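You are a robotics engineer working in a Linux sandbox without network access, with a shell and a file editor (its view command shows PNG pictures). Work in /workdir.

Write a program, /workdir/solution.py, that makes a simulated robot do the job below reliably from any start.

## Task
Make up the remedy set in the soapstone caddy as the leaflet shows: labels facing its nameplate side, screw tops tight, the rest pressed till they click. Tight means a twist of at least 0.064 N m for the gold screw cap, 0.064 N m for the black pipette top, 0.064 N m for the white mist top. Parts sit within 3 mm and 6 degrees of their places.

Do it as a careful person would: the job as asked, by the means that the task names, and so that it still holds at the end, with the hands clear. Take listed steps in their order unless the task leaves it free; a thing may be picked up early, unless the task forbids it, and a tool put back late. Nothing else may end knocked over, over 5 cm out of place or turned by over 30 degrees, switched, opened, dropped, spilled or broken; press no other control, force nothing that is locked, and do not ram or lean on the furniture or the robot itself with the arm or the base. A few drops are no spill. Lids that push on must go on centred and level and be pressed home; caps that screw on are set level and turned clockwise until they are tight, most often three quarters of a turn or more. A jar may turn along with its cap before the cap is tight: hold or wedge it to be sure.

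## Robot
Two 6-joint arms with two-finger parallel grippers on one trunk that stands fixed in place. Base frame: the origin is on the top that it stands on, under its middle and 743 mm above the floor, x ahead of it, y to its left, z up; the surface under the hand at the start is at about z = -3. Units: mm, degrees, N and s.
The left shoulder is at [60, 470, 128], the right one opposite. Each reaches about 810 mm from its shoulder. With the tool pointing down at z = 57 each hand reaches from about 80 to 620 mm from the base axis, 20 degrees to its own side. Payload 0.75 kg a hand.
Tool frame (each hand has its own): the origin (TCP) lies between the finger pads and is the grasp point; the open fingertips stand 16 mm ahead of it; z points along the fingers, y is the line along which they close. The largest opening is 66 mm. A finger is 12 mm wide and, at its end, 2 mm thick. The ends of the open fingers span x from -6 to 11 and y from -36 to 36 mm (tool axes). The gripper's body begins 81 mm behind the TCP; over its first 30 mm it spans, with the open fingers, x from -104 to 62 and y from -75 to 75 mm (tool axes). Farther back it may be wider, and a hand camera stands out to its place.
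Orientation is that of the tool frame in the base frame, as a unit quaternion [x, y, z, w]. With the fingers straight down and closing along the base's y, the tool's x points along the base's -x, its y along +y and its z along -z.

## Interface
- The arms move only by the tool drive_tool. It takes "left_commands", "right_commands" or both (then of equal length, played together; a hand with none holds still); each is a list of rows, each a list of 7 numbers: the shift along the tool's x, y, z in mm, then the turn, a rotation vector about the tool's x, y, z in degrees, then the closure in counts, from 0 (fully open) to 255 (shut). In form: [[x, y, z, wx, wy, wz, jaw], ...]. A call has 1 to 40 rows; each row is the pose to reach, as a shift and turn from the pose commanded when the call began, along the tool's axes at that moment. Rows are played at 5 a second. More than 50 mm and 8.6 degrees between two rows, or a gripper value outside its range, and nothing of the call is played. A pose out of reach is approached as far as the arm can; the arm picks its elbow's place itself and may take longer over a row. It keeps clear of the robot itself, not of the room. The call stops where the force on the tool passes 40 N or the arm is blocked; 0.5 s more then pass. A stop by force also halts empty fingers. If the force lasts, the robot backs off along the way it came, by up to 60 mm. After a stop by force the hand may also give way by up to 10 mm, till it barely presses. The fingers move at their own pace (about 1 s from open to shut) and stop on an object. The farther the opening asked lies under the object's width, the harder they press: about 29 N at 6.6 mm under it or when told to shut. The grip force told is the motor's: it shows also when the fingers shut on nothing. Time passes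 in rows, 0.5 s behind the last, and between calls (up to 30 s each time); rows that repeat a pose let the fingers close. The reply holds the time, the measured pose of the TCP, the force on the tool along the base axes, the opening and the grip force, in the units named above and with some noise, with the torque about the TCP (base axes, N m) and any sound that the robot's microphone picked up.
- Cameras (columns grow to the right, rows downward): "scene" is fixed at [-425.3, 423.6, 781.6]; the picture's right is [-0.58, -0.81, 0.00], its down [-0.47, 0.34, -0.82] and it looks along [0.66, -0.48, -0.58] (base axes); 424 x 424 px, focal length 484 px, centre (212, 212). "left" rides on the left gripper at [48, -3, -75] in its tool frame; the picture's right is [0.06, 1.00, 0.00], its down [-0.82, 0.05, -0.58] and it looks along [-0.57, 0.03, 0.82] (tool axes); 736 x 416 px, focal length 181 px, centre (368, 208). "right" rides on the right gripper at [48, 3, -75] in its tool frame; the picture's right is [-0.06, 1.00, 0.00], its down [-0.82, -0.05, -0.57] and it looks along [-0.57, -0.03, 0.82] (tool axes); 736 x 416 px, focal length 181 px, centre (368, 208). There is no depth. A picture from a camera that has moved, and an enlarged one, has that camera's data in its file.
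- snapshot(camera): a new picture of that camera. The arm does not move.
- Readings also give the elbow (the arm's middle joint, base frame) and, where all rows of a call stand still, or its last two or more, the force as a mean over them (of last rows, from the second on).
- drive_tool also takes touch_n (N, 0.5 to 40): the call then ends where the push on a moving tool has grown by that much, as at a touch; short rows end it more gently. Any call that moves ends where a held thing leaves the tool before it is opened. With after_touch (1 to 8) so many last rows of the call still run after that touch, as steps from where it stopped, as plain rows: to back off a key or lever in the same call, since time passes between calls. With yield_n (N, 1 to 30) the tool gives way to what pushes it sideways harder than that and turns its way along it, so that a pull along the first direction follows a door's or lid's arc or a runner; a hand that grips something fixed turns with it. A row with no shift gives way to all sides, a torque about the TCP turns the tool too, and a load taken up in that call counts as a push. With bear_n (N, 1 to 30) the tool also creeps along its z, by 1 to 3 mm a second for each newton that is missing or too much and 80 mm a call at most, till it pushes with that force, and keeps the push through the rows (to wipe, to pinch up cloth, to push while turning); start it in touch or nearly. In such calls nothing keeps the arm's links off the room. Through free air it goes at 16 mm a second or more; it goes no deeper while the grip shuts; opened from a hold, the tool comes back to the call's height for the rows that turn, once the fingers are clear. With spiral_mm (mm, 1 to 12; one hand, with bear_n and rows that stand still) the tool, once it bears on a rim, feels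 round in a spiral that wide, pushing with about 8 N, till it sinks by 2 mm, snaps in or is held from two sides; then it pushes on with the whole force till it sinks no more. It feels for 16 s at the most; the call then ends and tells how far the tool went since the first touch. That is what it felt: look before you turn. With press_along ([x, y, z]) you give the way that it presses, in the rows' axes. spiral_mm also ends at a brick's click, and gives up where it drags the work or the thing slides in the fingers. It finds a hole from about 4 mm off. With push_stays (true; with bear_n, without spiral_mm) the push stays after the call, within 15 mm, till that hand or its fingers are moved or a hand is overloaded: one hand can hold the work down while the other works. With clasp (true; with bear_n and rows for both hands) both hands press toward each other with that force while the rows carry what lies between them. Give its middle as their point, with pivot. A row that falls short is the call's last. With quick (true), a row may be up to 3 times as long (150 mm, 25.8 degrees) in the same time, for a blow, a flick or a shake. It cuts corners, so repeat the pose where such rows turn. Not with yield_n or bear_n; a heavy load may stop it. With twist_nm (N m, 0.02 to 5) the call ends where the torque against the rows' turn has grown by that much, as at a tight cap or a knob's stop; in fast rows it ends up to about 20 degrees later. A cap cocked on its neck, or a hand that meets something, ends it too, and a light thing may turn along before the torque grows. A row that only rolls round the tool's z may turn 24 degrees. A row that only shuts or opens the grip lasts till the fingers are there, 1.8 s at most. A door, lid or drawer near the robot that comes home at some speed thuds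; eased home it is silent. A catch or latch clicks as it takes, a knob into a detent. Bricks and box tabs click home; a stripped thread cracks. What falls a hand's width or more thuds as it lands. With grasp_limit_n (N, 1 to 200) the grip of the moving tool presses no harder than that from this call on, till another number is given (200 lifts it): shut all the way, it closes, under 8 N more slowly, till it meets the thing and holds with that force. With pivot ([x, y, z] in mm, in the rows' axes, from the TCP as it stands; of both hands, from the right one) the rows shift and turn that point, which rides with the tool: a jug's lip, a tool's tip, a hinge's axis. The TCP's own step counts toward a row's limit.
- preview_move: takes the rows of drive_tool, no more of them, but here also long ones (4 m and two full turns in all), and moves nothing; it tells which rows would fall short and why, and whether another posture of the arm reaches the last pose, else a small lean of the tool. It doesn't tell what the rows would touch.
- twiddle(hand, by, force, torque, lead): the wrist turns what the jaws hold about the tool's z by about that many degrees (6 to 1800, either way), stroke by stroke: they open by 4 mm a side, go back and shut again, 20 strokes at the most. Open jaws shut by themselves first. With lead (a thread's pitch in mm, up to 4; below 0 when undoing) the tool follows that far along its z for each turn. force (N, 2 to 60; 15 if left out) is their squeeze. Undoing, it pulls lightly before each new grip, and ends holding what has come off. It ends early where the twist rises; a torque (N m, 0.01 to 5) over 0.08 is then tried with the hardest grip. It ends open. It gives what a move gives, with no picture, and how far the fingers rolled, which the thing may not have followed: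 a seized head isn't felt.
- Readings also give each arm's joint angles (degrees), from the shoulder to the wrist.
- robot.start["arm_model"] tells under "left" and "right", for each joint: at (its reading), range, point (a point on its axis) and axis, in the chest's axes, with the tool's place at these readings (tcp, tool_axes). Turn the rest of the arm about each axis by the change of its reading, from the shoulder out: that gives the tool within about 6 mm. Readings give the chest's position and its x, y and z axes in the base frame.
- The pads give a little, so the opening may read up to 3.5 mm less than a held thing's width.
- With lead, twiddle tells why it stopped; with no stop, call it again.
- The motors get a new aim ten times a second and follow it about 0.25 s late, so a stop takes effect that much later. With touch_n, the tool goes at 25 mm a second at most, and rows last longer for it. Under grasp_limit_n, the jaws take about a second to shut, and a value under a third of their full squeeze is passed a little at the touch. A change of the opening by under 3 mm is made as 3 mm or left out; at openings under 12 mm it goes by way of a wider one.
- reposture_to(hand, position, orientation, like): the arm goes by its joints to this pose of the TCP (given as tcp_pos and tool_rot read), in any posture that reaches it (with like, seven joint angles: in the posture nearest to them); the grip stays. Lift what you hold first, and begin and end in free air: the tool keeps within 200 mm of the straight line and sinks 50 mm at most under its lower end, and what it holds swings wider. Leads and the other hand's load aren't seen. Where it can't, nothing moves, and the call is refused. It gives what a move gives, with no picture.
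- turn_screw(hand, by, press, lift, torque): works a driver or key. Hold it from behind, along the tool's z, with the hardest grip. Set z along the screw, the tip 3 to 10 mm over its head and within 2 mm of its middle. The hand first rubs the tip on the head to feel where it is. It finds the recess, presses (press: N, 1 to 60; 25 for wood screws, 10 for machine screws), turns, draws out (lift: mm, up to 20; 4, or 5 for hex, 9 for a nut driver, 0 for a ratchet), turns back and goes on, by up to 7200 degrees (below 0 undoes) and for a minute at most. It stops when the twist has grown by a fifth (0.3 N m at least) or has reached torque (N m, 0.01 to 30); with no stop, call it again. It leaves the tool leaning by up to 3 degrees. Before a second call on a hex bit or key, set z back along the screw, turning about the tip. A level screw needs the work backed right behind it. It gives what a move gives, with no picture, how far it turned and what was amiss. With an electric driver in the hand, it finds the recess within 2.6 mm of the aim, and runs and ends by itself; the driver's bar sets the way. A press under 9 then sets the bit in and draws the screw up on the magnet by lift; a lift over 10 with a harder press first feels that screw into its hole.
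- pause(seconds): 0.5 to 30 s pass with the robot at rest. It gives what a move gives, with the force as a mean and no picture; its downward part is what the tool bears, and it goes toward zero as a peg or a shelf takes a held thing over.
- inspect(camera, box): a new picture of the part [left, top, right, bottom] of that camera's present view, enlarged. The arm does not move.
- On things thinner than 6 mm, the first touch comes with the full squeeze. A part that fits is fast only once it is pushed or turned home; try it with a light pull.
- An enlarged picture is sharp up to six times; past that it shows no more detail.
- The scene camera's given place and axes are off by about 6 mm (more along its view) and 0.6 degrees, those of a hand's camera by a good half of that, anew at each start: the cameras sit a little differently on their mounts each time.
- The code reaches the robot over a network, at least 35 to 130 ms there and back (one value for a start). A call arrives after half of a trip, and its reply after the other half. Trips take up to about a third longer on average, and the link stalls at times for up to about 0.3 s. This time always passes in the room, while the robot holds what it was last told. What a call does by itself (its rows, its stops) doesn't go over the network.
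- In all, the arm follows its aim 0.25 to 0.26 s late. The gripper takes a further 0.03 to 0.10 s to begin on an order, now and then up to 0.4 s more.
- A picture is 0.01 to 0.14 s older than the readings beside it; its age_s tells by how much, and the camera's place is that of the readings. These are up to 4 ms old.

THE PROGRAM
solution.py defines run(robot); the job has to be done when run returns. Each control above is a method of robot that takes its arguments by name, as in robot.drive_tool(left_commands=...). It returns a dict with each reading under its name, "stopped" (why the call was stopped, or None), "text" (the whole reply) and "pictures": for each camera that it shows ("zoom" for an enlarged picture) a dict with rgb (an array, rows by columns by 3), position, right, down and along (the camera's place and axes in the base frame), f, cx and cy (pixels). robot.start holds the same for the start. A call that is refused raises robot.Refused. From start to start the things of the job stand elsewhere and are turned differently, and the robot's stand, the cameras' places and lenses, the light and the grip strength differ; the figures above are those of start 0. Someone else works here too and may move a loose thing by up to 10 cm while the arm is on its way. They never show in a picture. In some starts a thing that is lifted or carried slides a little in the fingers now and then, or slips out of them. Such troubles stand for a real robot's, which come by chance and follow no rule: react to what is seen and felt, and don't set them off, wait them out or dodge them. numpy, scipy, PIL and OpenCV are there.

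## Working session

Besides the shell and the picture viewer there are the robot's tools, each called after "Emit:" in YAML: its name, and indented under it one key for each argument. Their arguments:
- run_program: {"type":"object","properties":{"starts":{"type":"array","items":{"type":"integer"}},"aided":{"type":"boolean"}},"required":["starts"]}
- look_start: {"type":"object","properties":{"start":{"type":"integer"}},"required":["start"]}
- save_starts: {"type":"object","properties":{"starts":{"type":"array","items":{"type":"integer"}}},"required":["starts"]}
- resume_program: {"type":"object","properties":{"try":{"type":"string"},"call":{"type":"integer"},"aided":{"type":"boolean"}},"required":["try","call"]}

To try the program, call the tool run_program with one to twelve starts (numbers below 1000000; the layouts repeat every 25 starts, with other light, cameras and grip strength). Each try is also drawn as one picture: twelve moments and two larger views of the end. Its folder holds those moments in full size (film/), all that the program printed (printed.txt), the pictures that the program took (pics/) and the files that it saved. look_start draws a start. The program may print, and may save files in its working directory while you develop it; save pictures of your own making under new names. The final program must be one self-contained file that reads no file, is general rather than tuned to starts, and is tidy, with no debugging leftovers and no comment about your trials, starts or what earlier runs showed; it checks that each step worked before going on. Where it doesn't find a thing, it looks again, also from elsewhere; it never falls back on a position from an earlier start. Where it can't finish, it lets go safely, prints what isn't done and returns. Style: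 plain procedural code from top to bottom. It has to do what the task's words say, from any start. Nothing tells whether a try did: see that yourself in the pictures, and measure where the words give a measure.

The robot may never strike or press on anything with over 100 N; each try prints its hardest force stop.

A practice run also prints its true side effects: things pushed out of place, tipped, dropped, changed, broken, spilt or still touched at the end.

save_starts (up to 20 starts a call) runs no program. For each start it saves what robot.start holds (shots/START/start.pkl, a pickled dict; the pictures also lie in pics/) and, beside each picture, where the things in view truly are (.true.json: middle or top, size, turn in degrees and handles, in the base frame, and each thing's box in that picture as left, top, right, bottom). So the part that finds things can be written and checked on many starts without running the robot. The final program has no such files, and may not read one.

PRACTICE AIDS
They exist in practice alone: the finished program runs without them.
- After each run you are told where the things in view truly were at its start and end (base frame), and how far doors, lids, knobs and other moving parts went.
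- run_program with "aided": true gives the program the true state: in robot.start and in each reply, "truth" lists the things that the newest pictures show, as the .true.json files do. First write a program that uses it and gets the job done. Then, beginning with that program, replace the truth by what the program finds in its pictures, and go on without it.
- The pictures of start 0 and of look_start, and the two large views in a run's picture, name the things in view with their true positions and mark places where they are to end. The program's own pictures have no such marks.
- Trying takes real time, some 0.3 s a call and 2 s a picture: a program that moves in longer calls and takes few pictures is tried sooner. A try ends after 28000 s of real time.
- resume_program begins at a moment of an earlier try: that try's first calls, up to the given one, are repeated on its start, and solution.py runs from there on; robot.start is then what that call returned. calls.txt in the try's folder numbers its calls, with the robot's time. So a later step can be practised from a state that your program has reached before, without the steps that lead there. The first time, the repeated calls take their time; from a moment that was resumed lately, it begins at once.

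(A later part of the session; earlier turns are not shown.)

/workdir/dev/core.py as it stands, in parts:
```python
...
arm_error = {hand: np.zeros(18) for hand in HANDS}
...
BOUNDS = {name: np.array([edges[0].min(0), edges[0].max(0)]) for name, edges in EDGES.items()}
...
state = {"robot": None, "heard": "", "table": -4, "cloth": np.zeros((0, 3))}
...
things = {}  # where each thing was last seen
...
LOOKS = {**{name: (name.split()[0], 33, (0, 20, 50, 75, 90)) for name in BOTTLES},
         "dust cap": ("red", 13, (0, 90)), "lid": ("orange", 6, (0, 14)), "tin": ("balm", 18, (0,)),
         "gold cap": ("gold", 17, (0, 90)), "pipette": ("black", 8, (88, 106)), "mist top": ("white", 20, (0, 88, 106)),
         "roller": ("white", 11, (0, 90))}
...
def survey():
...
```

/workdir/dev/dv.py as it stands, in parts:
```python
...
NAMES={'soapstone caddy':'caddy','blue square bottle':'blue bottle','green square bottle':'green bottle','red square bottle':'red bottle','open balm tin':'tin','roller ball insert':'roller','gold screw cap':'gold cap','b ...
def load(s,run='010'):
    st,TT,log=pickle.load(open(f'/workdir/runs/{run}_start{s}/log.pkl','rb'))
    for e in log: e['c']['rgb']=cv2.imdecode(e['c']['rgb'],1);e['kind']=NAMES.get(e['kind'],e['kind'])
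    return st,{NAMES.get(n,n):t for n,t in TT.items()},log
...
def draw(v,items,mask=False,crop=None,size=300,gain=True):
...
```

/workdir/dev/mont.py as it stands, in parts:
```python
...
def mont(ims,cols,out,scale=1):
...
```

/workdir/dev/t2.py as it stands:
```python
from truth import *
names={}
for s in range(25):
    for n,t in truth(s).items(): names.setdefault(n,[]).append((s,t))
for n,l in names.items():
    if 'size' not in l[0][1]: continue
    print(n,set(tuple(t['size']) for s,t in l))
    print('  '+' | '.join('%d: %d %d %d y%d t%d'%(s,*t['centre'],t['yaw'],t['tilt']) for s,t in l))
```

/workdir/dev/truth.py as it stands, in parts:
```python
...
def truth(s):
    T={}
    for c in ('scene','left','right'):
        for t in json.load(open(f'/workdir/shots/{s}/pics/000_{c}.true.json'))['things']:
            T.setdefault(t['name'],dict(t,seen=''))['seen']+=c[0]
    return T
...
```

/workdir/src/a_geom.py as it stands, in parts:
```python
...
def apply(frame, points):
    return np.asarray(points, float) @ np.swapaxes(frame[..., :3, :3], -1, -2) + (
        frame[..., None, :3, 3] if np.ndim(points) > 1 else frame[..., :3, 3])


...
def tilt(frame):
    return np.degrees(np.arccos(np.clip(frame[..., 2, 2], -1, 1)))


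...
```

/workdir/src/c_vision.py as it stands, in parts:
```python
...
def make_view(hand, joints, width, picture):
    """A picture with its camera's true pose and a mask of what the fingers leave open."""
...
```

```bash
cd /workdir; cat src/f_paths.py src/g_look.py; cat solution.py; cat dev/build.py
```

```text
# ---------------------------------------------------------------- keeping clear

# Balls (x, y, z, radius) in the tool frame that cover a finger, counted outward from its pad, and the rest of the hand.
FINGER_BALLS = np.array([(0, 1.5, 13.5, 2.5), (5.5, 1.5, 13.5, 2.5), (-2, 3.5, 7, 4), (7, 3.5, 7, 4), (-4, 6, -1, 6), (8, 6, -1, 6),
                         (-7, 9, -11, 9), (9, 9, -11, 9), (-10, 13, -23, 12), (10, 13, -23, 12), (-14, 17, -39, 16),
                         (12, 17, -39, 16), (-9, 17, -58, 17), (9, 17, -58, 17)])
BODY_BALLS = np.array([(x, y, -83, 20) for x in (-11, 11) for y in range(-63, 64, 25)] + [
    (50, 0, -79, 16), (32, 0, -83, 10), (-12, 0, -112, 34), (-58, 0, -122, 18), (-85, -8, -118, 22), (-85, 8, -118, 22),
    (-104, -8, -110, 23), (-104, 8, -110, 23), (0, 0, -150, 40), (0, 0, -200, 38)])

things = {}  # where each thing was last seen
fittings = {"caddy": np.eye(4)}  # what sits in the caddy, in the caddy's frame


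def arm_balls(hand, joints, width):
    """Centres and radii of balls that cover the arm and what it holds."""
    frames = links(hand, joints + joint_error(hand, joints))
    finger = FINGER_BALLS + [0, width / 2, 0, 0]
    balls = [finger, finger * [1, -1, 1, 1], BODY_BALLS]
    for name, place in arms[hand]["holds"].items():
        balls += [[*apply(place, height * Z), BOUNDS[name][1, 0]] for height in np.linspace(*BOUNDS[name][:, 2], 7)[1:-1]]
    balls = np.vstack(balls)
    centres = [apply(frames[5], balls[:, :3]), apply(frames[2], np.outer([0, 60, 120, 180, 240], Z)),
               apply(frames[1], np.outer([120, 180, 240, 300], Z))]
    return np.concatenate(centres, -2), np.r_[balls[:, 3], [34] * 5, [28] * 4]


def shell(centres, radii):
    around = unit(np.delete(np.indices((3, 3, 3)).reshape(3, -1).T - 1., 13, 0))
    return (centres[:, None] + np.multiply.outer(radii, around)).reshape(-1, 3)


def robot_points():
    """The trunk, the arms' feet, and the towel rail that runs behind the right shoulder."""
    plate = np.mgrid[-50:171:5, -110:111:5, 3:4].reshape(3, -1).T
    feet = [mesh(*solid([(102, 0), (102, 22), (60, 26), (55, 150)]), 6).reshape(-1, 3) + 60 * X, plate]
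    trunk = mesh(*solid([(56, 0), (56, 60), (38, 70), (30, 120)]), 6).reshape(-1, 3)
    pole = shell(np.linspace([-8, 0, 104], [-160, 22, 590], 30), np.full(30, 24))
    rail = np.mgrid[-200:61:10, -575:-574, 330:441:10].reshape(3, -1).T
    return np.vstack([trunk, pole, rail] + [part + side * 470 * Y for part in feet for side in (-1, 1)])


def obstacles(hand, without=()):
    other = HANDS[hand == HANDS[0]]
    clouds = [robot_points(), state["cloth"], shell(*arm_balls(other, arms[other]["joints"], 66))]
    clouds += [apply(frame, CLOUDS[name]) for name, frame in things.items() if name not in without]
    return cKDTree(np.vstack(clouds), balanced_tree=False, compact_nodes=False)


def clearance(hand, joints, width, tree):
    """Free room round the arm (up to 25 mm) and under it."""
    centres, radii = arm_balls(hand, joints, width)
    room = np.minimum(apply(inverse(things["wall"]), centres)[..., 1] - radii, 25)
    for group in (radii < 12, (radii >= 12) & (radii < 24), radii >= 24):
        distance = tree.query(centres[..., group, :], distance_upper_bound=radii[group].max() + 25)[0]
        room[..., group] = np.minimum(room[..., group], distance - radii[group])
    return room.min(-1), (centres[..., 2] - radii).min(-1) - state["table"]


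def travel(hand, goal):
    """Takes the arm to these joint readings by the shortest way that leaves room."""
    arm, tree = arms[hand], obstacles(hand)
    ends = np.array([arm["joints"], goal])
    raised = [joints_for(hand, shift(height * Z) @ tool_pose(hand, ends)) for height in (35, 75, 130)]
    raised += [ends + change for change in ([0, -10, 0, 0, 0, 0], [0, -22, 0, 0, 0, 0], [0, -30, 25, 0, 0, 0])]
    raised += [np.where([0, 1, 1, 1, 1, 0], [0, -12, 85, 0, 95, 0], ends)]
    nodes = np.array([*ends, *[node for node in np.vstack(raised) if joint_room(node) > 0]])
    cost = norm((nodes[:, None] - nodes) * [1, 1, 1, .5, .5, .4]) + 5
    least = {}
    while True:
        before, route = dijkstra(cost, indices=0, return_predecessors=True)[1], [1]
        while route[0]:
            route.insert(0, before[route[0]])
        unchecked = [leg for leg in zip(route, route[1:]) if leg not in least]
        if not unchecked:
            break
        for leg in unchecked:
            room = np.minimum(*clearance(hand, between(hand, *nodes[list(leg)], 10), arm["width"], tree))
            least[leg] = room.min()
            cost[leg] += np.sum(np.maximum(22 - room, 0) ** 3) / 100
    if min(least[leg] for leg in zip(route, route[1:])) < min(0, np.min(clearance(hand, ends, arm["width"], tree))) - 1:
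        raise RuntimeError("no clear way for the " + hand + " arm")
    follow(hand, nodes[route[1:]])


def park_joints(hand):
    return joints_for(hand, pose(rot(180 * Y), [260, np.sign(SHOULDER[hand][1]) * 440, 260]))


def park(hand):
    if abs(arms[hand]["joints"] - park_joints(hand)).max() > 8:
        travel(hand, park_joints(hand))


def move_to(hand, joints):
    park(HANDS[hand == HANDS[0]])
    travel(hand, joints)


# ---------------------------------------------------------------- looking

# Tool poses (x, y, z, yaw, forward lean) from which the right hand overlooks its half; the left hand mirrors them.
OVERLOOKS = ((250, -450, 250, 0, -8), (370, -470, 260, 0, 0), (440, -420, 280, 0, 18), (410, -200, 280, 0, 18),
             (300, -210, 270, 0, 10), (230, -260, 250, 0, -16), (150, -100, 260, 0, 0), (280, -50, 260, 0, 10))


def snap(hand, points=None):
    """An enlarged picture round these points, or of the part of the view that the fingers leave open."""
    arm, full = arms[hand], np.array([736, 416])
    low, high = np.array([150, 0]), np.array([586, 200])
    if points is not None:
        camera = {"camera": tool_now(hand) @ camera_mount(hand), "focal": arm["focal"], "centre": full / 2}
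        pixels = np.clip(project(camera, points), 0, full)
        low, high = pixels.min(0) - 12, pixels.max(0) + 12
    size = full * np.clip(((high - low) / full).max(), .17, 1)
    corner = np.clip((low + high - size) / 2, 0, full - size)
    reply = state["robot"].inspect(camera=hand, box=[int(value) for value in (*corner, *(corner + size))])
    return make_view(hand, arm["joints"], arm["width"], reply["pictures"]["zoom"])


def vantages(point, distance, azimuth, slant, roll):
    """Tool poses from which the camera has the point in the open part of its view."""
    sight = shift(point) @ turn(Z, azimuth) @ turn(Y, slant) @ shift(distance * Z) @ turn(Y, 180) @ turn(Z, roll)
    return sight @ turn(Y, 6) @ shift([-48, 0, 75])


def go_look(hand, point, distance, direction, roll=None):
    """Brings the camera as near as it can to looking at the point from this direction."""
    azimuth, slant, rolls = np.mgrid[0:360:20, 8:60:12, 0:360:30].reshape(3, -1)
    joints = joints_for(hand, vantages(point, distance, azimuth, slant, rolls))
    miss = np.degrees(np.arccos(np.clip((turn(Z, azimuth) @ turn(Y, slant))[:, :3, 2] @ unit(direction), -1, 1)))
    miss += .04 * norm(joints - arms[hand]["joints"]) if roll is None else .2 * abs(joints[:, 5] - roll)
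    joints, tree = joints[np.argsort(miss)], obstacles(hand)
    joints = joints[joint_room(joints) > 2]
    for first in range(0, len(joints), 40):
        clear = np.minimum(*clearance(hand, joints[first:first + 40], arms[hand]["width"], tree)) > 18
        if clear.any():
            move_to(hand, joints[first + clear.argmax()])
            return True
    return False


def overlook(hand):
    views, side = [], 1 if hand == "right" else -1
    for x, y, z, yaw, lean in OVERLOOKS:
        move_to(hand, joints_for(hand, standing(x, side * y, z, side * yaw) @ turn(Y, 180 - lean)))
        views.append(snap(hand))
    return views


# ---------------------------------------------------------------- finding things

# Colours against the table's, as logarithms of red over green, green over blue and brightness: middle and spread.
COLOURS = {"table": ((0, 0, 0), (.05, .06, .45)), "wood": ((.07, .15, -.3), (.09, .14, .4)),
           "stone": ((-.23, -.23, .15), (.08, .1, .3)), "white": ((-.17, -.19, .55), (.09, .11, .25)),
           "black": ((-.19, -.28, -.85), (.12, .13, .4)), "gold": ((.08, .85, 0), (.22, .35, .6)),
           "orange": ((.23, 1.2, 0), (.13, .5, .45)), "balm": ((-.1, .35, .45), (.07, .16, .25)),
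           "red": ((1.05, -.22, -.5), (.4, .25, .7)), "green": ((-1.15, .38, -.8), (.45, .25, .7)),
           "blue": ((-.63, -1.2, -.6), (.25, .35, .8)), "yellow": ((0, .45, -.2), (.08, .13, .6)),
           "purple": ((.04, -.6, -.1), (.1, .17, .5))}
# Per part: its telling colour, how far along its axis that lies, and the leans at which it can come to rest.
LOOKS = {**{name: (name.split()[0], 33, (0, 20, 50, 75, 90)) for name in BOTTLES},
         "dust cap": ("red", 13, (0, 90)), "lid": ("orange", 6, (0, 14)), "tin": ("balm", 18, (0,)),
         "gold cap": ("gold", 17, (0, 90)), "pipette": ("black", 8, (88, 106)), "mist top": ("white", 20, (0, 88, 106)),
         "roller": ("white", 11, (0, 90))}
LEVEL = (20, 20, 1, .3, .3, 10)


def tints(view, points):
    """Colours at these points against that of the table round the camera's aim."""
    def logs(rgb):
        return np.log(np.concatenate([rgb, rgb.mean(-1, keepdims=True)], -1) + 6) @ [[1, 0, 0], [-1, 1, 0], [0, -1, 0], [0, 0, 1]]

    table = np.median(logs(view["rgb"][::9, ::9][view["open"][::9, ::9] > 0]), 0)
    return logs(sample(view["rgb"], project(view, points))) - table


def likeness(tint, colour):
    own, table, wood = (np.exp(-.5 * norm((tint - COLOURS[key][0]) / COLOURS[key][1]) ** 2) for key in (colour, "table", "wood"))
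    return own / (own + table + wood + .03)


def unclaimed(view, points):
    """Which points show in a view outside the fingers and the things that are known already."""
    mask = view["open"].copy()
    for name, frame in things.items():
        if name not in ("board", "holder", "wall"):
            cloud = apply(frame, EDGES[name][0])
            cloud = cloud[apply(inverse(view["camera"]), cloud)[:, 2] > 20]
            if len(cloud):
                cv2.fillConvexPoly(mask, cv2.convexHull(np.int32(project(view, cloud))), 0)
    return sample(mask, project(view, points)) > .99


def colour_spots(colour, views, height):
    """The places on the table where this colour stands out most."""
    grid = np.mgrid[10:680:2.5, -640:520:2.5, 0:1].transpose(1, 2, 3, 0)[:, :, 0] + (state["table"] + height) * Z
    total, weight = 0, .3
    for view in views:
        trust = unclaimed(view, grid) * unit(view["camera"][:3, 3] - grid)[..., 2] ** 4
        total, weight = total + trust * likeness(tints(view, grid), colour), weight + trust
    share = total / weight * (norm(grid[..., :2]) > 65) * ((grid[..., 0] > 172) | (abs(grid[..., 1]) < 358))
    share = cv2.GaussianBlur(share, (0, 0), 2.5) - .8 * cv2.GaussianBlur(share, (0, 0), 14)
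    peaks = (share == cv2.dilate(share, np.ones((17, 17)))) & (share > .04)
    return grid[peaks][np.argsort(-share[peaks])[:5]]


def resting(name, point, floor, lean, yaw):
    frame = turn(Z, yaw) @ turn(Y, lean) @ shift(-LOOKS[name][1] * Z)
    return shift([*point[:2], floor - apply(frame, EDGES[name][0])[:, 2].min()]) @ frame


def best_views(views, point, count):
    seeing = [view for view in views if unhidden(view, point + 15 * np.r_[np.eye(3), -np.eye(3)], {}).all()]
    return sorted(seeing, key=lambda view: norm(view["camera"][:3, 3] - point))[:count]


def neighbours(name, frame):
    return {other: place for other, place in things.items()
            if other not in (name, "wall", "leaflet", "board") and norm(place[:3, 3] - frame[:3, 3]) < 190}


def match(name, point, views, reach, cell):
    """The pose of a part that best fits the views round this point, and its score."""
    guesses = [resting(name, point, state["table"] + floor, lean, yaw) for floor in (0, 8, 18) for lean in LOOKS[name][2]
               for yaw in range(0, 360 if lean else 90 if name in BOTTLES else 1, 15)]
    others = neighbours(name, guesses[0])
    fits = [fit(name, guess, views, [5] * 3 + [10] * 3, (1.6, .8, .5), others) for _, guess in sweep(name, guesses, views, reach, cell)[:6]]
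    return max(fits, key=lambda result: result[1])[:2]


def find_part(name, views):
    things.pop(name, None)
    best = (None, .3)
    spots = list(colour_spots(LOOKS[name][0], views, 30 if name in (*BOTTLES, "tin") else 14))
    if name == "mist top" and "holder" in things:
        spots.insert(0, apply(things["holder"], [0, 42, 80]))
    for rank, point in enumerate(spots):
        seeing = best_views(views, point, 3)
        if seeing and best[1] < .5:
            frame, score = match(name, point, seeing, 24, 1.3)
            best = max(best, (frame, score - .03 * rank), key=lambda item: item[1])
    if best[0] is not None:
        things[name] = best[0]
    return name in things


def find_flat(name, views, centre, reach, yaws, lean=0):
    """Finds one of the large things anywhere round this centre. Gives its pose and score."""
    guesses = [standing(*centre, state["table"], yaw) @ turn(X, lean) for yaw in yaws]
    fits = [fit(name, guess, views, LEVEL, (4, 2, 1)) for _, guess in sweep(name, guesses, views, reach, 3.5)[:3]]
    return max(fits, key=lambda result: result[1])[:2]


def find_cloth(views):
    """Points of the room that the yellow and the purple cloth may fill."""
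    grid = np.mgrid[150:700:10, 100:620:10, 10:125:10].reshape(3, 55, -1).transpose(1, 2, 0) + state["table"] * Z
    seen, hits = 0, 0
    for view in views:
        shown, tint = unclaimed(view, grid), tints(view, grid)
        seen, hits = seen + shown, hits + shown * (likeness(tint, "yellow") + likeness(tint, "purple") > .5)
    points = grid[(hits >= 2) & (hits > .8 * seen)]
    return points[(abs(apply(inverse(things["board"]), points)[:, :2]) > [115, 85]).any(1)]


# ---------------------------------------------------------------- getting to know the room

# Views of the caddy for calibrating: side from which it is seen (0 is the shoulder's), slant and the wrist's roll.
CALIBRATION_VIEWS = ((0, 10, 150), (60, 45, 120), (0, 50, 30), (-60, 45, 40), (-60, 35, -100), (0, 15, -150), (60, 40, -50), (0, 10, 0))


def calibrate():
    """Measures both arms' errors against the caddy. Tells whether all views agreed."""
    sightings, caddy = [], None
    for hand in HANDS:
        move_to(hand, joints_for(hand, standing(270, np.sign(SHOULDER[hand][1]) * 50 - 20, 260, 0) @ turn(Y, 168)))
        for side, slant, roll in ((None, 0, 0), *CALIBRATION_VIEWS):
            if side is None:
                view = snap(hand)
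                guess = find_flat("caddy", [view], (330, -70), 180, range(-135, -44, 3))[0]
            else:
                direction = (turn(Z, heading(SHOULDER[hand] - caddy[:3, 3]) + side) @ turn(Y, slant))[:3, 2]
                if not go_look(hand, apply(caddy, 28 * Z), 250 + slant, direction, roll):
                    continue
                view = snap(hand, apply(caddy, 1.2 * EDGES["caddy"][0]))
                guess = sweep("caddy", caddy @ turn(Z, np.arange(-8, 9, 2)), [view], 60, 2.5)[0][1]
            frame, score, stiffness = fit("caddy", guess, [view], [30] * 3 + [5] * 3, (5, 3, 2, 1.2, .6, .3, .3))
            caddy = guess if caddy is None else caddy
            if score > .42:
                sightings.append(sighting(view, frame, stiffness))
                caddy, misfit = solve_arm_errors(sightings, caddy)
    things["caddy"], state["table"] = caddy, caddy[2, 3]
    return len(sightings) > 11 and np.percentile(misfit, 80) < 14


def survey():
    views = overlook("left") + overlook("right")
    left, right = views[:len(OVERLOOKS)], views[len(OVERLOOKS):]
    things["wall"] = find_flat("wall", right[:3], (410, -665), 60, np.arange(-8, 8.1, 1))[0]
    things["leaflet"] = find_flat("leaflet", left[2:5] + right[2:5], (480, -60), 150, range(-114, -65, 2), 60)[0]
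    things["board"] = find_flat("board", left, (330, 210), 130, range(-120, -59, 3))[0]
    things["holder"] = find_flat("holder", right, (330, -350), 130, range(-120, -59, 3))[0]
    for name in LOOKS:
        find_part(name, views)
    state["cloth"] = find_cloth(left)


def begin(robot):
    state["robot"] = robot
    take_readings(robot.start)
    things.update(wall=shift([400, -600, 0]), leaflet=standing(390, -60, 0, -90) @ turn(X, 60))
    for hand in sorted(HANDS, key=lambda hand: -tool_now(hand)[2, 3]):
        arms[hand]["focal"] = robot.start["pictures"][hand]["f"]
        reposture(hand, park_joints(hand))


import sys,pickle; sys.path.insert(0,'/workdir/dev')
from dv import *
def run(robot):
    S=[];sn=core.snap;so=core.solve_arm_errors;last=[]
    def snap(*a): v=sn(*a);S.append(v['source']);return v
    def solve(*a): r=so(*a);last[:]=r;return r
    core.snap=snap;core.solve_arm_errors=solve
    begin(robot);t=time.time();ok=calibrate();print(ok,len(S),np.int32(last[1]),last[0][:3,3],'%.0fs'%(time.time()-t))
    n=len(S);overlook('left');overlook('right')
    for s in S: s[3]['rgb']=cv2.imencode('.png',s[3]['rgb'])[1]
    pickle.dump((arm_error,things,S[:n],S[n:]),open('log.pkl','wb'))
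import glob
open('/workdir/dev/core.py','w').write(''.join(open(f).read() for f in sorted(glob.glob('/workdir/src/*.py'))).rstrip()+'\n')
```

```bash
cd /workdir/dev; cat dv.py truth.py mont.py; python3 t2.py | head -60; ls ../runs | tail -20; du -sh ../runs; df -h /workdir | tail -1
```

```text
import pickle,sys,time
from core import *
import core,kin
from mont import mont
np.set_printoptions(precision=2,suppress=True,linewidth=200)
NAMES={'soapstone caddy':'caddy','blue square bottle':'blue bottle','green square bottle':'green bottle','red square bottle':'red bottle','open balm tin':'tin','roller ball insert':'roller','gold screw cap':'gold cap','black pipette top':'pipette','white mist top':'mist top','red dust cap':'dust cap','orange tin lid':'lid','bottle board':'board','cap holder':'holder','leaflet':'leaflet'}
def load(s,run='010'):
    st,TT,log=pickle.load(open(f'/workdir/runs/{run}_start{s}/log.pkl','rb'))
    for e in log: e['c']['rgb']=cv2.imdecode(e['c']['rgb'],1);e['kind']=NAMES.get(e['kind'],e['kind'])
    return st,{NAMES.get(n,n):t for n,t in TT.items()},log
def V(e): return make_view(e['h'],kin.joints(e['h'],e['r']),e['r'][e['h']+'_width'],e['c'])
def draw(v,items,mask=False,crop=None,size=300,gain=True):
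    im=v['rgb'].copy();k=1;o=np.zeros(2)
    if crop is not None:
        u=project(v,apply(items[0][1],EDGES[items[0][0]][0]));c=(u.max(0)+u.min(0))/2;w=(u.max(0)-u.min(0)).max()*crop;k=size/w;o=c-w/2
        im=cv2.warpAffine(im,np.array([[k,0,-k*o[0]],[0,k,-k*o[1]]]),(size,size),flags=cv2.INTER_CUBIC)
    if gain: im*=np.clip(120/max(im[im>0].mean() if (im>0).any() else 1,1),1,2.5)
    im=np.uint8(np.clip(im,0,255))[:,:,::-1].copy()
    if mask: im[cv2.morphologyEx(v['open'],cv2.MORPH_GRADIENT,np.ones((2,2)))>0]=(255,0,255)
    for i,(n,T) in enumerate(items):
        m,_=outline(v,n,T,items[:i]+items[i+1:])
        if len(m):
            for u in (project(v,apply(T,m))-o)*k: cv2.circle(im,tuple(int(round(a*8)) for a in u),6,(255,255,0),-1,cv2.LINE_AA,3)
    return im
def cal(s):
    a,C=pickle.load(open(f'/workdir/runs/010_start{s}/cal.pkl','rb'));arm_error.update(a);return C
def setshape(n,sol): SHAPES[n]=sol;EDGES[n]=edge_table(sol)
def tune(n,mk,p,groups,steps=(1,.5,.25),spread=[5]*6,keys=None):
    def ev(p,keep=False):
        setshape(n,mk(**p));R=[fit(n,g[0],g[1],spread,(.5,.25,.25),g[2] if len(g)>2 else ()) for g in groups]
        if keep:
            for g,r in zip(groups,R): g[0]=r[0]
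        return np.mean([r[1] for r in R])
    for st in steps:
        ev(p,True);best=ev(p)
        for k in keys or p:
            for d in (st,-st):
                moved=False
                while True:
                    q=dict(p);q[k]=round(q[k]+d,2);v=ev(q)
                    if v>best+1e-4: best,p,moved=v,q,True
                    else: break
                if moved: break
        print(n,st,round(best,3),p,flush=True)
    ev(p,True);return p
def groups(n):
    g=pickle.load(open(f'/tmp/g_{n}.pkl','rb'))
    for a in g:
        for v in a[2]: v['rgb']=np.float32(v['rgb']);v['open']=np.float32(v['open'])
    return g
def side(n,G,k=3,size=330):
    L=[(abs(unit(v['camera'][:3,3]-g[0][:3,3])@g[0][:3,2]-.3)+norm(v['camera'][:3,3]-g[0][:3,3])/500,v,g[0]) for g in G for v in g[1]]
    L.sort(key=lambda a:a[0]);return [draw(v,[(n,fit(n,T,[v],[.5]*6,(.5,.25))[0])],crop=1.25,size=size) for _,v,T in L[:k]]
import json,glob
def truth(s):
    T={}
    for c in ('scene','left','right'):
        for t in json.load(open(f'/workdir/shots/{s}/pics/000_{c}.true.json'))['things']:
            T.setdefault(t['name'],dict(t,seen=''))['seen']+=c[0]
    return T
if __name__=='__main__':
    names={}
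    for s in range(25):
        for n,t in truth(s).items(): names.setdefault(n,[]).append((s,t))
    for n,l in names.items():
        print(n,len(l))
import sys,cv2,numpy as np
def mont(ims,cols,out,scale=1):
    ims=[cv2.imread(i) if isinstance(i,str) else i for i in ims]
    if scale!=1: ims=[cv2.resize(i,None,fx=scale,fy=scale,interpolation=cv2.INTER_CUBIC if scale>1 else cv2.INTER_AREA) for i in ims]
    h=max(i.shape[0] for i in ims);w=max(i.shape[1] for i in ims)
    rows=(len(ims)+cols-1)//cols
    M=np.zeros((rows*h,cols*w,3),np.uint8)
    for k,i in enumerate(ims):
        M[k//cols*h:k//cols*h+i.shape[0],k%cols*w:k%cols*w+i.shape[1]]=i
    cv2.imwrite(out,M)
if __name__=='__main__':
    mont(sys.argv[4:],int(sys.argv[2]),sys.argv[1],float(sys.argv[3]))
soapstone caddy {(260.0, 76.0, 34.0)}
  0: 305 -83 14 y-90 t0 | 1: 321 -105 14 y-92 t0 | 2: 299 -76 12 y-71 t0 | 3: 371 -3 16 y-88 t0 | 4: 366 -80 10 y-82 t0 | 5: 349 -56 15 y-94 t0 | 6: 337 -99 12 y-78 t0 | 7: 312 -54 12 y-89 t0 | 8: 362 -47 8 y-103 t0 | 9: 310 -79 15 y-110 t0 | 10: 301 -110 10 y-89 t0 | 11: 284 -56 13 y-98 t0 | 12: 286 -95 12 y-106 t0 | 13: 345 -132 15 y-92 t0 | 14: 308 -105 15 y-93 t0 | 15: 334 -113 14 y-94 t0 | 16: 304 -47 9 y-92 t0 | 17: 326 -92 9 y-93 t0 | 18: 323 -68 12 y-86 t0 | 19: 273 -87 10 y-98 t0 | 20: 313 -150 11 y-94 t0 | 21: 380 -25 17 y-84 t0 | 22: 302 -113 8 y-95 t0 | 23: 299 -100 14 y-97 t0 | 24: 300 -11 14 y-88 t0
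blue square bottle {(30.0, 30.0, 67.0)}
  0: 352 285 38 y-92 t0 | 1: 395 239 38 y-92 t0 | 2: 350 281 36 y-91 t0 | 3: 375 343 40 y-82 t0 | 4: 390 295 34 y-79 t0 | 5: 382 287 39 y-92 t0 | 6: 328 271 37 y-82 t0 | 7: 347 283 36 y-84 t0 | 8: 341 303 32 y-73 t0 | 9: 347 294 40 y-83 t0 | 10: 348 229 35 y-90 t0 | 11: 354 316 38 y-93 t0 | 12: 351 263 37 y-91 t0 | 13: 403 255 40 y-92 t0 | 14: 415 232 40 y-90 t0 | 15: 378 237 38 y-92 t0 | 16: 339 289 34 y-90 t0 | 17: 373 275 33 y-95 t0 | 18: 340 292 36 y-85 t0 | 19: 350 290 35 y-87 t0 | 20: 369 214 35 y-92 t0 | 21: 355 332 42 y-83 t0 | 22: 379 241 32 y-92 t0 | 23: 340 252 39 y-89 t0 | 24: 320 318 39 y-88 t0
green square bottle {(30.0, 30.0, 67.0)}
  0: 378 3 30 y69 t0 | 1: 515 189 30 y-135 t0 | 2: 312 127 36 y-105 t0 | 3: 368 197 40 y50 t0 | 4: 420 358 26 y-75 t0 | 5: 465 271 31 y88 t0 | 6: 345 56 27 y81 t51 | 7: 393 35 28 y46 t0 | 8: 345 148 32 y-14 t0 | 9: 316 155 40 y157 t0 | 10: 463 112 27 y-160 t0 | 11: 285 409 16 y154 t81 | 12: 424 157 29 y134 t0 | 13: 370 36 13 y-151 t90 | 14: 430 -11 32 y-105 t0 | 15: 289 233 38 y-30 t0 | 16: 392 368 26 y110 t0 | 17: 426 64 25 y-113 t0 | 18: 428 80 10 y53 t90 | 19: 262 317 35 y130 t0 | 20: 416 -35 27 y64 t0 | 21: 449 293 15 y168 t90 | 22: 215 259 6 y-175 t90 | 23: 369 195 39 y-89 t0 | 24: 320 188 39 y7 t0
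red square bottle {(30.0, 30.0, 67.0)}
  0: 117 -126 30 y-32 t0 | 1: 318 239 38 y161 t0 | 2: 269 271 36 y57 t0 | 3: 478 241 14 y162 t90 | 4: 444 72 8 y-77 t90 | 5: 446 -70 31 y113 t0 | 6: 272 337 29 y-131 t0 | 7: 428 -80 28 y-72 t0 | 8: 433 325 6 y108 t90 | 9: 183 268 13 y114 t90 | 10: 431 -13 27 y169 t0 | 11: 422 200 11 y126 t90 | 12: 398 53 29 y163 t0 | 13: 432 88 40 y14 t0 | 14: 255 269 13 y167 t90 | 15: 528 145 30 y-127 t0 | 16: 425 195 7 y-105 t90 | 17: 487 200 25 y-121 t0 | 18: 212 -108 28 y-168 t0 | 19: 390 58 27 y-137 t0 | 20: 417 283 27 y105 t0 | 21: 376 170 42 y-136 t0 | 22: 400 -176 24 y42 t0 | 23: 158 -114 31 y45 t0 | 24: 388 281 33 y-157 t17
open balm tin {(50.0, 50.0, 24.0)}
  0: 270 218 17 y-92 t0 | 1: 313 171 17 y-92 t0 | 2: 268 213 15 y-91 t0 | 3: 306 262 19 y-82 t0 | 4: 324 211 13 y-79 t0 | 5: 300 220 18 y-92 t0 | 6: 258 191 15 y-82 t0 | 7: 274 206 15 y-84 t0 | 8: 284 213 11 y-73 t0 | 9: 277 215 18 y-83 t0 | 10: 269 158 13 y-90 t0 | 11: 270 250 16 y-93 t0 | 12: 269 195 15 y-91 t0 | 13: 321 188 18 y-92 t0 | 14: 335 162 18 y-90 t0 | 15: 295 171 17 y-92 t0 | 16: 258 220 12 y-90 t0 | 17: 287 213 12 y-95 t0 | 18: 267 216 15 y-85 t0 | 19: 273 217 13 y-87 t0 | 20: 287 147 14 y-92 t0 | 21: 284 252 20 y-83 t0 | 22: 297 173 11 y-92 t0 | 23: 261 181 17 y-89 t0 | 24: 243 245 17 y-88 t0
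gold screw cap {(24.0, 24.0, 34.0)}
  0: 202 -173 9 y33 t90 | 1: 545 -493 9 y-54 t90 | 2: 271 -262 15 y-161 t90 | 3: 218 -52 11 y99 t90 | 4: 153 -116 5 y57 t90 | 5: 514 -375 10 y-66 t90 | 6: 348 -442 16 y44 t90 | 7: 372 -417 15 y56 t90 | 8: 470 -194 3 y-115 t90 | 9: 358 -537 11 y-81 t90 | 10: 205 -144 6 y-65 t90 | 11: 516 -358 9 y137 t90 | 12: 292 -431 15 y138 t90 | 13: 290 -539 10 y109 t90 | 14: 457 -378 11 y-141 t90 | 15: 162 -296 9 y145 t90 | 16: 162 -92 5 y142 t90 | 17: 238 -507 4 y-126 t90 | 18: 442 -480 7 y-107 t90 | 19: 69 -248 6 y-66 t90 | 20: 395 -215 6 y-111 t90 | 21: 262 -64 12 y-50 t90 | 22: 400 -336 3 y-157 t90 | 23: 189 -204 9 y-6 t90 | 24: 142 -193 9 y-31 t90
black pipette top {(26.0, 26.0, 87.0)}
  0: 291 -421 17 y-84 t90 | 1: 440 -217 13 y-158 t106 | 2: 244 -511 11 y-129 t106 | 3: 287 -156 11 y-108 t90 | 4: 460 -486 5 y-141 t86 | 5: 247 -420 14 y-44 t106 | 6: 256 -168 8 y1 t90 | 7: 209 -461 12 y-76 t107 | 8: 209 -115 7 y175 t106 | 9: 301 -295 31 y102 t90 | 10: 427 -418 6 y59 t86 | 11: 221 -418 9 y120 t90 | 12: 420 -442 8 y142 t90 | 13: 247 -144 11 y56 t90 | 14: 352 -446 31 y163 t95 | 15: 315 -559 13 y-60 t106 | 16: 292 -268 13 y128 t90 | 17: 188 -406 9 y55 t107 | 18: 487 -448 7 y74 t87 | 19: 315 -486 10 y-15 t106 | 20: 427 -469 11 y139 t107 | 21: 286 -198 13 y140 t90 | 22: 364 -260 3 y134 t90 | 23: 360 -406 14 y-97 t106 | 24: 293 -456 10 y34 t90
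white mist top {(29.0, 29.0, 82.0)}
  0: 345 -363 56 y-90 t0 | 1: 398 -374 56 y-90 t0 | 2: 313 -352 54 y-94 t0 | 3: 408 -305 58 y-87 t0 | 4: 408 -345 52 y-87 t0 | 5: 397 -351 57 y-88 t0 | 6: 377 -358 54 y-86 t0 | 7: 396 -363 54 y-87 t0 | 8: 420 -315 50 y-75 t0 | 9: 394 -341 57 y-89 t0 | 10: 355 -401 52 y-90 t0 | 11: 375 -324 55 y-88 t0 | 12: 341 -357 54 y-91 t0 | 13: 360 -391 57 y-93 t0 | 14: 351 -380 57 y-97 t0 | 15: 369 -390 56 y-95 t0 | 16: 338 -341 51 y-90 t0 | 17: 338 -352 51 y-93 t0 | 18: 405 -349 54 y-86 t0 | 19: 326 -350 52 y-93 t0 | 20: 351 -415 53 y-92 t0 | 21: 435 -293 59 y-83 t0 | 22: 318 -396 50 y-95 t0 | 23: 315 -365 56 y-92 t0 | 24: 348 -311 56 y-88 t0
red dust cap {(25.0, 25.0, 26.0)}
  0: 192 -111 10 y55 t0 | 1: 361 -484 18 y-96 t0 | 2: 497 -345 8 y61 t0 | 3: 340 -207 20 y-129 t0 | 4: 255 -509 6 y153 t0 | 5: 449 -188 11 y-18 t0 | 6: 309 -297 16 y-52 t0 | 7: 369 -226 7 y3 t90 | 8: 197 -276 4 y137 t0 | 9: 232 -440 11 y95 t0 | 10: 215 -251 6 y133 t0 | 11: 385 -45 9 y119 t0 | 12: 328 -559 8 y-65 t0 | 13: 431 -442 11 y-48 t0 | 14: 118 -184 11 y27 t0 | 15: 429 -117 10 y109 t0 | 16: 78 -137 5 y-77 t0 | 17: 487 -335 5 y172 t0 | 18: 179 -282 8 y-112 t0 | 19: 160 -375 6 y-110 t0 | 20: 108 -155 7 y139 t0 | 21: 290 -377 12 y99 t90 | 22: 452 -448 4 y-136 t0 | 23: 67 -229 10 y-1 t0 | 24: 507 -244 10 y-103 t0
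orange tin lid {(57.0, 57.0, 12.0)}
  0: 537 -417 3 y119 t0 | 1: 300 -410 11 y-136 t0 | 2: 64 -172 1 y-31 t0 | 3: 469 -492 5 y-128 t0 | 4: 250 -113 -1 y149 t0 | 5: 269 -298 11 y-14 t15 | 6: 203 -146 1 y75 t0 | 7: 89 -164 1 y-171 t0 | 8: 402 -431 5 y-25 t0 | 9: 314 -277 12 y-89 t0 | 10: 268 -571 -1 y88 t0 | 11: 209 -259 2 y111 t0 | 12: 401 -504 1 y-174 t0 | 13: 132 -190 4 y-127 t0 | 14: 377 -552 4 y154 t0 | 15: 146 -186 3 y-117 t0 | 16: 425 -463 -2 y-9 t0 | 17: 221 -247 3 y-76 t11 | 18: 280 -266 7 y106 t13 | 19: 56 -339 -1 y-110 t0 | 20: 84 -258 0 y0 t0 | 21: 596 -323 6 y67 t0 | 22: 171 -167 -3 y32 t0 | 23: 389 -364 3 y-164 t0 | 24: 159 -61 3 y24 t0
cap holder {(220.0, 160.0, 62.0)}
  0: 303 -363 28 y-90 t0 | 1: 356 -375 28 y-90 t0 | 2: 271 -349 26 y-94 t0 | 3: 366 -307 30 y-87 t0 | 4: 366 -347 24 y-87 t0 | 5: 355 -352 29 y-88 t0 | 6: 335 -361 26 y-86 t0 | 7: 354 -365 26 y-87 t0 | 8: 379 -326 22 y-75 t0 | 9: 352 -342 29 y-89 t0 | 10: 313 -402 24 y-90 t0 | 11: 333 -326 27 y-88 t0 | 12: 299 -356 26 y-91 t0 | 13: 318 -388 29 y-93 t0 | 14: 309 -375 29 y-97 t0 | 15: 327 -386 28 y-95 t0 | 16: 296 -341 23 y-90 t0 | 17: 297 -350 23 y-93 t0 | 18: 363 -351 26 y-86 t0 | 19: 284 -348 24 y-93 t0 | 20: 309 -414 25 y-92 t0 | 21: 394 -298 31 y-83 t0 | 22: 277 -392 22 y-95 t0 | 23: 273 -363 28 y-92 t0 | 24: 306 -313 28 y-88 t0
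bottle board {(220.0, 160.0, 8.0)}
  0: 310 216 1 y-92 t0 | 1: 353 170 1 y-92 t0 | 2: 308 212 -1 y-91 t0 | 3: 346 268 3 y-82 t0 | 4: 364 218 -3 y-79 t0 | 5: 340 219 2 y-92 t0 | 6: 298 196 -1 y-82 t0 | 7: 314 210 -1 y-84 t0 | 8: 323 224 -5 y-73 t0 | 9: 317 220 2 y-83 t0 | 10: 309 158 -3 y-90 t0 | 11: 310 248 0 y-93 t0 | 12: 309 194 -1 y-91 t0 | 13: 361 187 2 y-92 t0 | 14: 375 162 2 y-90 t0 | 15: 335 169 1 y-92 t0 | 16: 298 219 -4 y-90 t0 | 17: 327 209 -4 y-95 t0 | 18: 307 219 -1 y-85 t0 | 19: 313 219 -3 y-87 t0 | 20: 327 146 -2 y-92 t0 | 21: 324 257 4 y-83 t0 | 22: 337 172 -5 y-92 t0 | 23: 301 181 1 y-89 t0 | 24: 283 247 1 y-88 t0
leaflet {(420.0, 193.0, 265.0)}
  0: 559 -119 129 y-76 t0 | 1: 617 -63 129 y-87 t0 | 2: 529 -45 127 y-97 t0 | 3: 596 -16 131 y-86 t0 | 4: 614 -53 126 y-96 t0 | 5: 605 -29 130 y-85 t0 | 6: 558 -37 128 y-93 t0 | 7: 578 -31 127 y-81 t0 | 8: 569 -29 123 y-84 t0 | 9: 601 -55 131 y-78 t0 | 10: 568 -150 126 y-90 t0 | 11: 598 -54 129 y-85 t0 | 12: 563 -112 128 y-96 t0 | 13: 589 -146 131 y-104 t0 | 14: 562 -137 131 y-98 t0 | 15: 584 -124 129 y-90 t0 | 16: 523 -85 125 y-91 t0 | 18: 569 -17 127 y-81 t0 | 19: 536 -108 126 y-91 t0 | 20: 567 -111 126 y-94 t0 | 21: 607 -29 133 y-84 t0 | 22: 579 -140 123 y-101 t0 | 23: 519 -51 130 y-87 t0 | 24: 506 12 130 y-88 t0
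roller ball insert {(15.0, 15.0, 23.0)}
  1: 340 -530 4 y-100 t90 | 3: 249 -352 6 y174 t90 | 4: 259 -193 1 y130 t90 | 5: 396 -525 5 y-114 t90 | 6: 187 -243 3 y98 t90 | 7: 395 -205 2 y-14 t90 | 8: 324 -416 6 y117 t90 | 9: 306 -518 6 y-13 t90 | 10: 411 -271 1 y24 t90 | 11: 483 -329 4 y-51 t90 | 12: 190 -360 3 y39 t90 | 13: 239 -542 6 y49 t90 | 14: 215 -383 6 y-123 t90 | 15: 329 -449 12 y89 t90 | 16: 388 -209 0 y-83 t90 | 17: 243 -178 0 y24 t90 | 18: 499 -392 2 y167 t90 | 19: 370 -158 1 y-62 t90 | 20: 207 -512 1 y-140 t90 | 21: 477 -209 8 y170 t90 | 22: 389 -384 -2 y-121 t90 | 23: 341 -518 5 y-67 t90 | 24: 403 -240 5 y-1 t90
010_start102
010_start103
010_start104
010_start105
010_start106
010_start107
010_start108
010_start109
010_start110
010_start111
011_start100
011_start101
011_start102
012_start100
013_start101
014_start101
015_start101
016_start101
017_start112
017_start113
1.4G	../runs
/dev/vda        252G  3.2G   78G   4% /
```

View /workdir/start0/pics/000_scene.png

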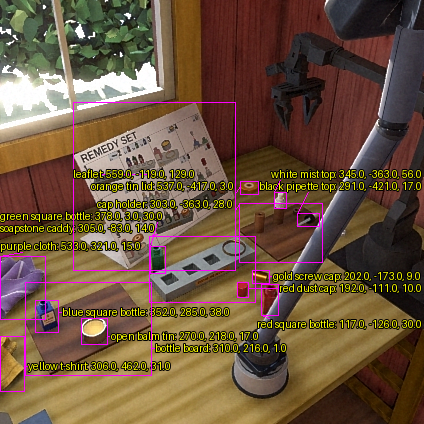

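```bash
cd /workdir/dev; python3 build.py; sed -i 's/m,_=outline(v,n,T,items\[:i\]+items\[i+1:\])/m,_=outline(v,n,T,{a:b for a,b in items if a!=n and a not in ("wall",)})/' dv.py
cat > s1.py <<'E'
from dv import *
from truth import truth
import glob
def loadrun(p):
    d=pickle.load(open(p,'rb'));a,th,S0,S=d[:4]
    arm_error.update(a);things.clear();things.update(th);state['table']=th['caddy'][2,3]
    for s in S: s[3]['rgb']=cv2.imdecode(s[3]['rgb'],1)
    return [make_view(*s) for s in S],(d[4] if len(d)>4 else None)
def centre(n,T): return apply(T,BOUNDS[n].mean(0))
if __name__=='__main__':
  for p in sys.argv[1:]:
    views,TT=loadrun(f'/workdir/runs/{p}/log.pkl');s=int(p.split('start')[1])
    TT={NAMES.get(n,n):t for n,t in (TT or truth(s%25)).items()}
    core.overlook=lambda h: views[:8] if h=='left' else views[8:]
    t=time.time();survey();print(p,'%.0fs'%(time.time()-t),len(state['cloth']))
    for n,T in things.items():
        t=TT.get(n)
        print(' ',n,centre(n,T).round(),'tilt',tilt(T).round(),(centre(n,T)-t['middle']).round(1) if t and 'middle' in t else t)
    print('missing',[n for n in LOOKS if n not in things])
    mont([draw(v,list(things.items())) for v in views],4,f'/workdir/v/s_{s}.png',.66)
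E
python3 -c "
from truth import truth
print(truth(12)['gold screw cap'])"; python3 s1.py 017_start112 017_start113
```

```text
{'name': 'gold screw cap', 'centre': [292.0, -431.0, 15.0], 'size': [24.0, 24.0, 34.0], 'yaw': 138.0, 'tilt': 90, 'foot_top_z': [3.0, 27.0], 'box': [261, 144, 276, 160], 'seen': 'slr'}
017_start112 17s 2921
  wall [ 386. -677.   -5.] tilt 0.0 None
  leaflet [ 551. -124.  128.] tilt 59.0 {'name': 'leaflet', 'centre': [563.0, -112.0, 128.0], 'size': [420.0, 193.0, 265.0], 'yaw': -96.0, 'tilt': 0, 'foot_top_z': [-5.0, 260.0], 'box': [0, 55, 192, 276], 'seen': 'slr'}
  caddy [289. -96.  13.] tilt 0.0 {'name': 'soapstone caddy', 'centre': [286.0, -95.0, 12.0], 'size': [260.0, 76.0, 34.0], 'yaw': -106.0, 'tilt': 0, 'foot_top_z': [-5.0, 29.0], 'box': [143, 204, 254, 296], 'seen': 'slr'}
  board [313. 192.  -1.] tilt 0.0 {'name': 'bottle board', 'centre': [309.0, 194.0, -1.0], 'size': [220.0, 160.0, 8.0], 'yaw': -91.0, 'tilt': 0, 'foot_top_z': [-5.0, 3.0], 'box': [43, 289, 177, 421], 'seen': 'slr'}
  holder [ 302. -358.   26.] tilt 0.0 {'name': 'cap holder', 'centre': [299.0, -356.0, 26.0], 'size': [220.0, 160.0, 62.0], 'yaw': -91.0, 'tilt': 0, 'foot_top_z': [-5.0, 57.0], 'box': [201, 135, 300, 218], 'seen': 'slr'}
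  blue bottle [354. 262.  37.] tilt 0.0 {'name': 'blue square bottle', 'centre': [351.0, 263.0, 37.0], 'size': [30.0, 30.0, 67.0], 'yaw': -91.0, 'tilt': 0, 'foot_top_z': [3.0, 70.0], 'box': [56, 348, 83, 377], 'seen': 'slr'}
  green bottle [427. 155.  29.] tilt 1.0 {'name': 'green square bottle', 'centre': [424.0, 157.0, 29.0], 'size': [30.0, 30.0, 67.0], 'yaw': 134.0, 'tilt': 0, 'foot_top_z': [-5.0, 62.0], 'box': [68, 290, 88, 316], 'seen': 'slr'}
  red bottle [401.  51.  30.] tilt 0.0 {'name': 'red square bottle', 'centre': [398.0, 53.0, 29.0], 'size': [30.0, 30.0, 67.0], 'yaw': 163.0, 'tilt': 0, 'foot_top_z': [-5.0, 62.0], 'box': [108, 257, 130, 285], 'seen': 'slr'}
  dust cap [ 330. -561.    8.] tilt 1.0 {'name': 'red dust cap', 'centre': [328.0, -559.0, 8.0], 'size': [25.0, 25.0, 26.0], 'yaw': -65.0, 'tilt': 0, 'foot_top_z': [-5.0, 21.0], 'box': [274, 113, 284, 126], 'seen': 'slr'}
  lid [ 403. -506.    1.] tilt 2.0 {'name': 'orange tin lid', 'centre': [401.0, -504.0, 1.0], 'size': [57.0, 57.0, 12.0], 'yaw': -174.0, 'tilt': 0, 'foot_top_z': [-5.0, 7.0], 'box': [235, 115, 256, 133], 'seen': 'slr'}
  tin [273. 193.  15.] tilt 2.0 {'name': 'open balm tin', 'centre': [269.0, 195.0, 15.0], 'size': [50.0, 50.0, 24.0], 'yaw': -91.0, 'tilt': 0, 'foot_top_z': [3.0, 27.0], 'box': [113, 343, 141, 372], 'seen': 'slr'}
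  gold cap [ 295. -433.   15.] tilt 88.0 {'name': 'gold screw cap', 'centre': [292.0, -431.0, 15.0], 'size': [24.0, 24.0, 34.0], 'yaw': 138.0, 'tilt': 90, 'foot_top_z': [3.0, 27.0], 'box': [261, 144, 276, 160], 'seen': 'slr'}
  pipette [ 424. -443.    7.] tilt 93.0 {'name': 'black pipette top', 'centre': [420.0, -442.0, 8.0], 'size': [26.0, 26.0, 87.0], 'yaw': 142.0, 'tilt': 90, 'foot_top_z': [-5.0, 21.0], 'box': [221, 122, 235, 145], 'seen': 'slr'}
  mist top [ 343. -359.   54.] tilt 1.0 {'name': 'white mist top', 'centre': [341.0, -357.0, 54.0], 'size': [29.0, 29.0, 82.0], 'yaw': -91.0, 'tilt': 0, 'foot_top_z': [13.0, 95.0], 'box': [232, 139, 245, 156], 'seen': 'slr'}
  roller [ 193. -361.    3.] tilt 91.0 {'name': 'roller ball insert', 'centre': [190.0, -360.0, 3.0], 'size': [15.0, 15.0, 23.0], 'yaw': 39.0, 'tilt': 90, 'foot_top_z': [-8.0, 13.0], 'box': [288, 185, 295, 194], 'seen': 'slr'}
missing []
017_start113 20s 3424
  wall [ 375. -698.   -1.] tilt 0.0 None
  leaflet [ 576. -138.  137.] tilt 61.0 {'name': 'leaflet', 'centre': [589.0, -146.0, 131.0], 'size': [420.0, 193.0, 265.0], 'yaw': -104.0, 'tilt': 0, 'foot_top_z': [-2.0, 263.0], 'box': [42, 61, 206, 244], 'seen': 'slr'}
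  caddy [ 351. -131.   17.] tilt 0.0 {'name': 'soapstone caddy', 'centre': [345.0, -132.0, 15.0], 'size': [260.0, 76.0, 34.0], 'yaw': -92.0, 'tilt': 0, 'foot_top_z': [-2.0, 32.0], 'box': [183, 165, 245, 243], 'seen': 'slr'}
  board [366. 188.   3.] tilt 0.0 {'name': 'bottle board', 'centre': [361.0, 187.0, 2.0], 'size': [220.0, 160.0, 8.0], 'yaw': -92.0, 'tilt': 0, 'foot_top_z': [-2.0, 6.0], 'box': [119, 254, 214, 332], 'seen': 'slr'}
  holder [ 325. -388.   30.] tilt 0.0 {'name': 'cap holder', 'centre': [318.0, -388.0, 29.0], 'size': [220.0, 160.0, 62.0], 'yaw': -93.0, 'tilt': 0, 'foot_top_z': [-2.0, 60.0], 'box': [214, 124, 286, 180], 'seen': 'slr'}
  blue bottle [408. 258.  40.] tilt 1.0 {'name': 'blue square bottle', 'centre': [403.0, 255.0, 40.0], 'size': [30.0, 30.0, 67.0], 'yaw': -92.0, 'tilt': 0, 'foot_top_z': [6.0, 73.0], 'box': [121, 298, 142, 318], 'seen': 'slr'}
  green bottle [374.  38.  13.] tilt 90.0 {'name': 'green square bottle', 'centre': [370.0, 36.0, 13.0], 'size': [30.0, 30.0, 67.0], 'yaw': -151.0, 'tilt': 90, 'foot_top_z': [-2.0, 28.0], 'box': [178, 233, 193, 260], 'seen': 'slr'}
  red bottle [437.  91.  41.] tilt 1.0 {'name': 'red square bottle', 'centre': [432.0, 88.0, 40.0], 'size': [30.0, 30.0, 67.0], 'yaw': 14.0, 'tilt': 0, 'foot_top_z': [6.0, 73.0], 'box': [144, 236, 160, 261], 'seen': 'slr'}
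  dust cap [ 439. -440.   11.] tilt 2.0 {'name': 'red dust cap', 'centre': [431.0, -442.0, 11.0], 'size': [25.0, 25.0, 26.0], 'yaw': -48.0, 'tilt': 0, 'foot_top_z': [-2.0, 24.0], 'box': [218, 125, 226, 136], 'seen': 'slr'}
  lid [ 139. -190.    3.] tilt 0.0 {'name': 'orange tin lid', 'centre': [132.0, -190.0, 4.0], 'size': [57.0, 57.0, 12.0], 'yaw': -127.0, 'tilt': 0, 'foot_top_z': [-2.0, 10.0], 'box': [287, 199, 308, 217], 'seen': 'slr'}
  tin [326. 189.  19.] tilt 4.0 {'name': 'open balm tin', 'centre': [321.0, 188.0, 18.0], 'size': [50.0, 50.0, 24.0], 'yaw': -92.0, 'tilt': 0, 'foot_top_z': [6.0, 30.0], 'box': [168, 288, 191, 313], 'seen': 'slr'}
  gold cap [ 298. -539.   11.] tilt 86.0 {'name': 'gold screw cap', 'centre': [290.0, -539.0, 10.0], 'size': [24.0, 24.0, 34.0], 'yaw': 109.0, 'tilt': 90, 'foot_top_z': [-2.0, 23.0], 'box': [268, 116, 276, 128], 'seen': 'slr'}
  pipette [ 252. -143.   10.] tilt 89.0 {'name': 'black pipette top', 'centre': [247.0, -144.0, 11.0], 'size': [26.0, 26.0, 87.0], 'yaw': 56.0, 'tilt': 90, 'foot_top_z': [-2.0, 24.0], 'box': [239, 201, 264, 217], 'seen': 'slr'}
  mist top [ 367. -389.   58.] tilt 0.0 {'name': 'white mist top', 'centre': [360.0, -391.0, 57.0], 'size': [29.0, 29.0, 82.0], 'yaw': -93.0, 'tilt': 0, 'foot_top_z': [16.0, 98.0], 'box': [234, 120, 244, 134], 'seen': 'slr'}
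  roller [ 247. -542.    6.] tilt 89.0 {'name': 'roller ball insert', 'centre': [239.0, -542.0, 6.0], 'size': [15.0, 15.0, 23.0], 'yaw': 49.0, 'tilt': 90, 'foot_top_z': [-2.0, 13.0], 'seen': 'slr'}
missing []
```

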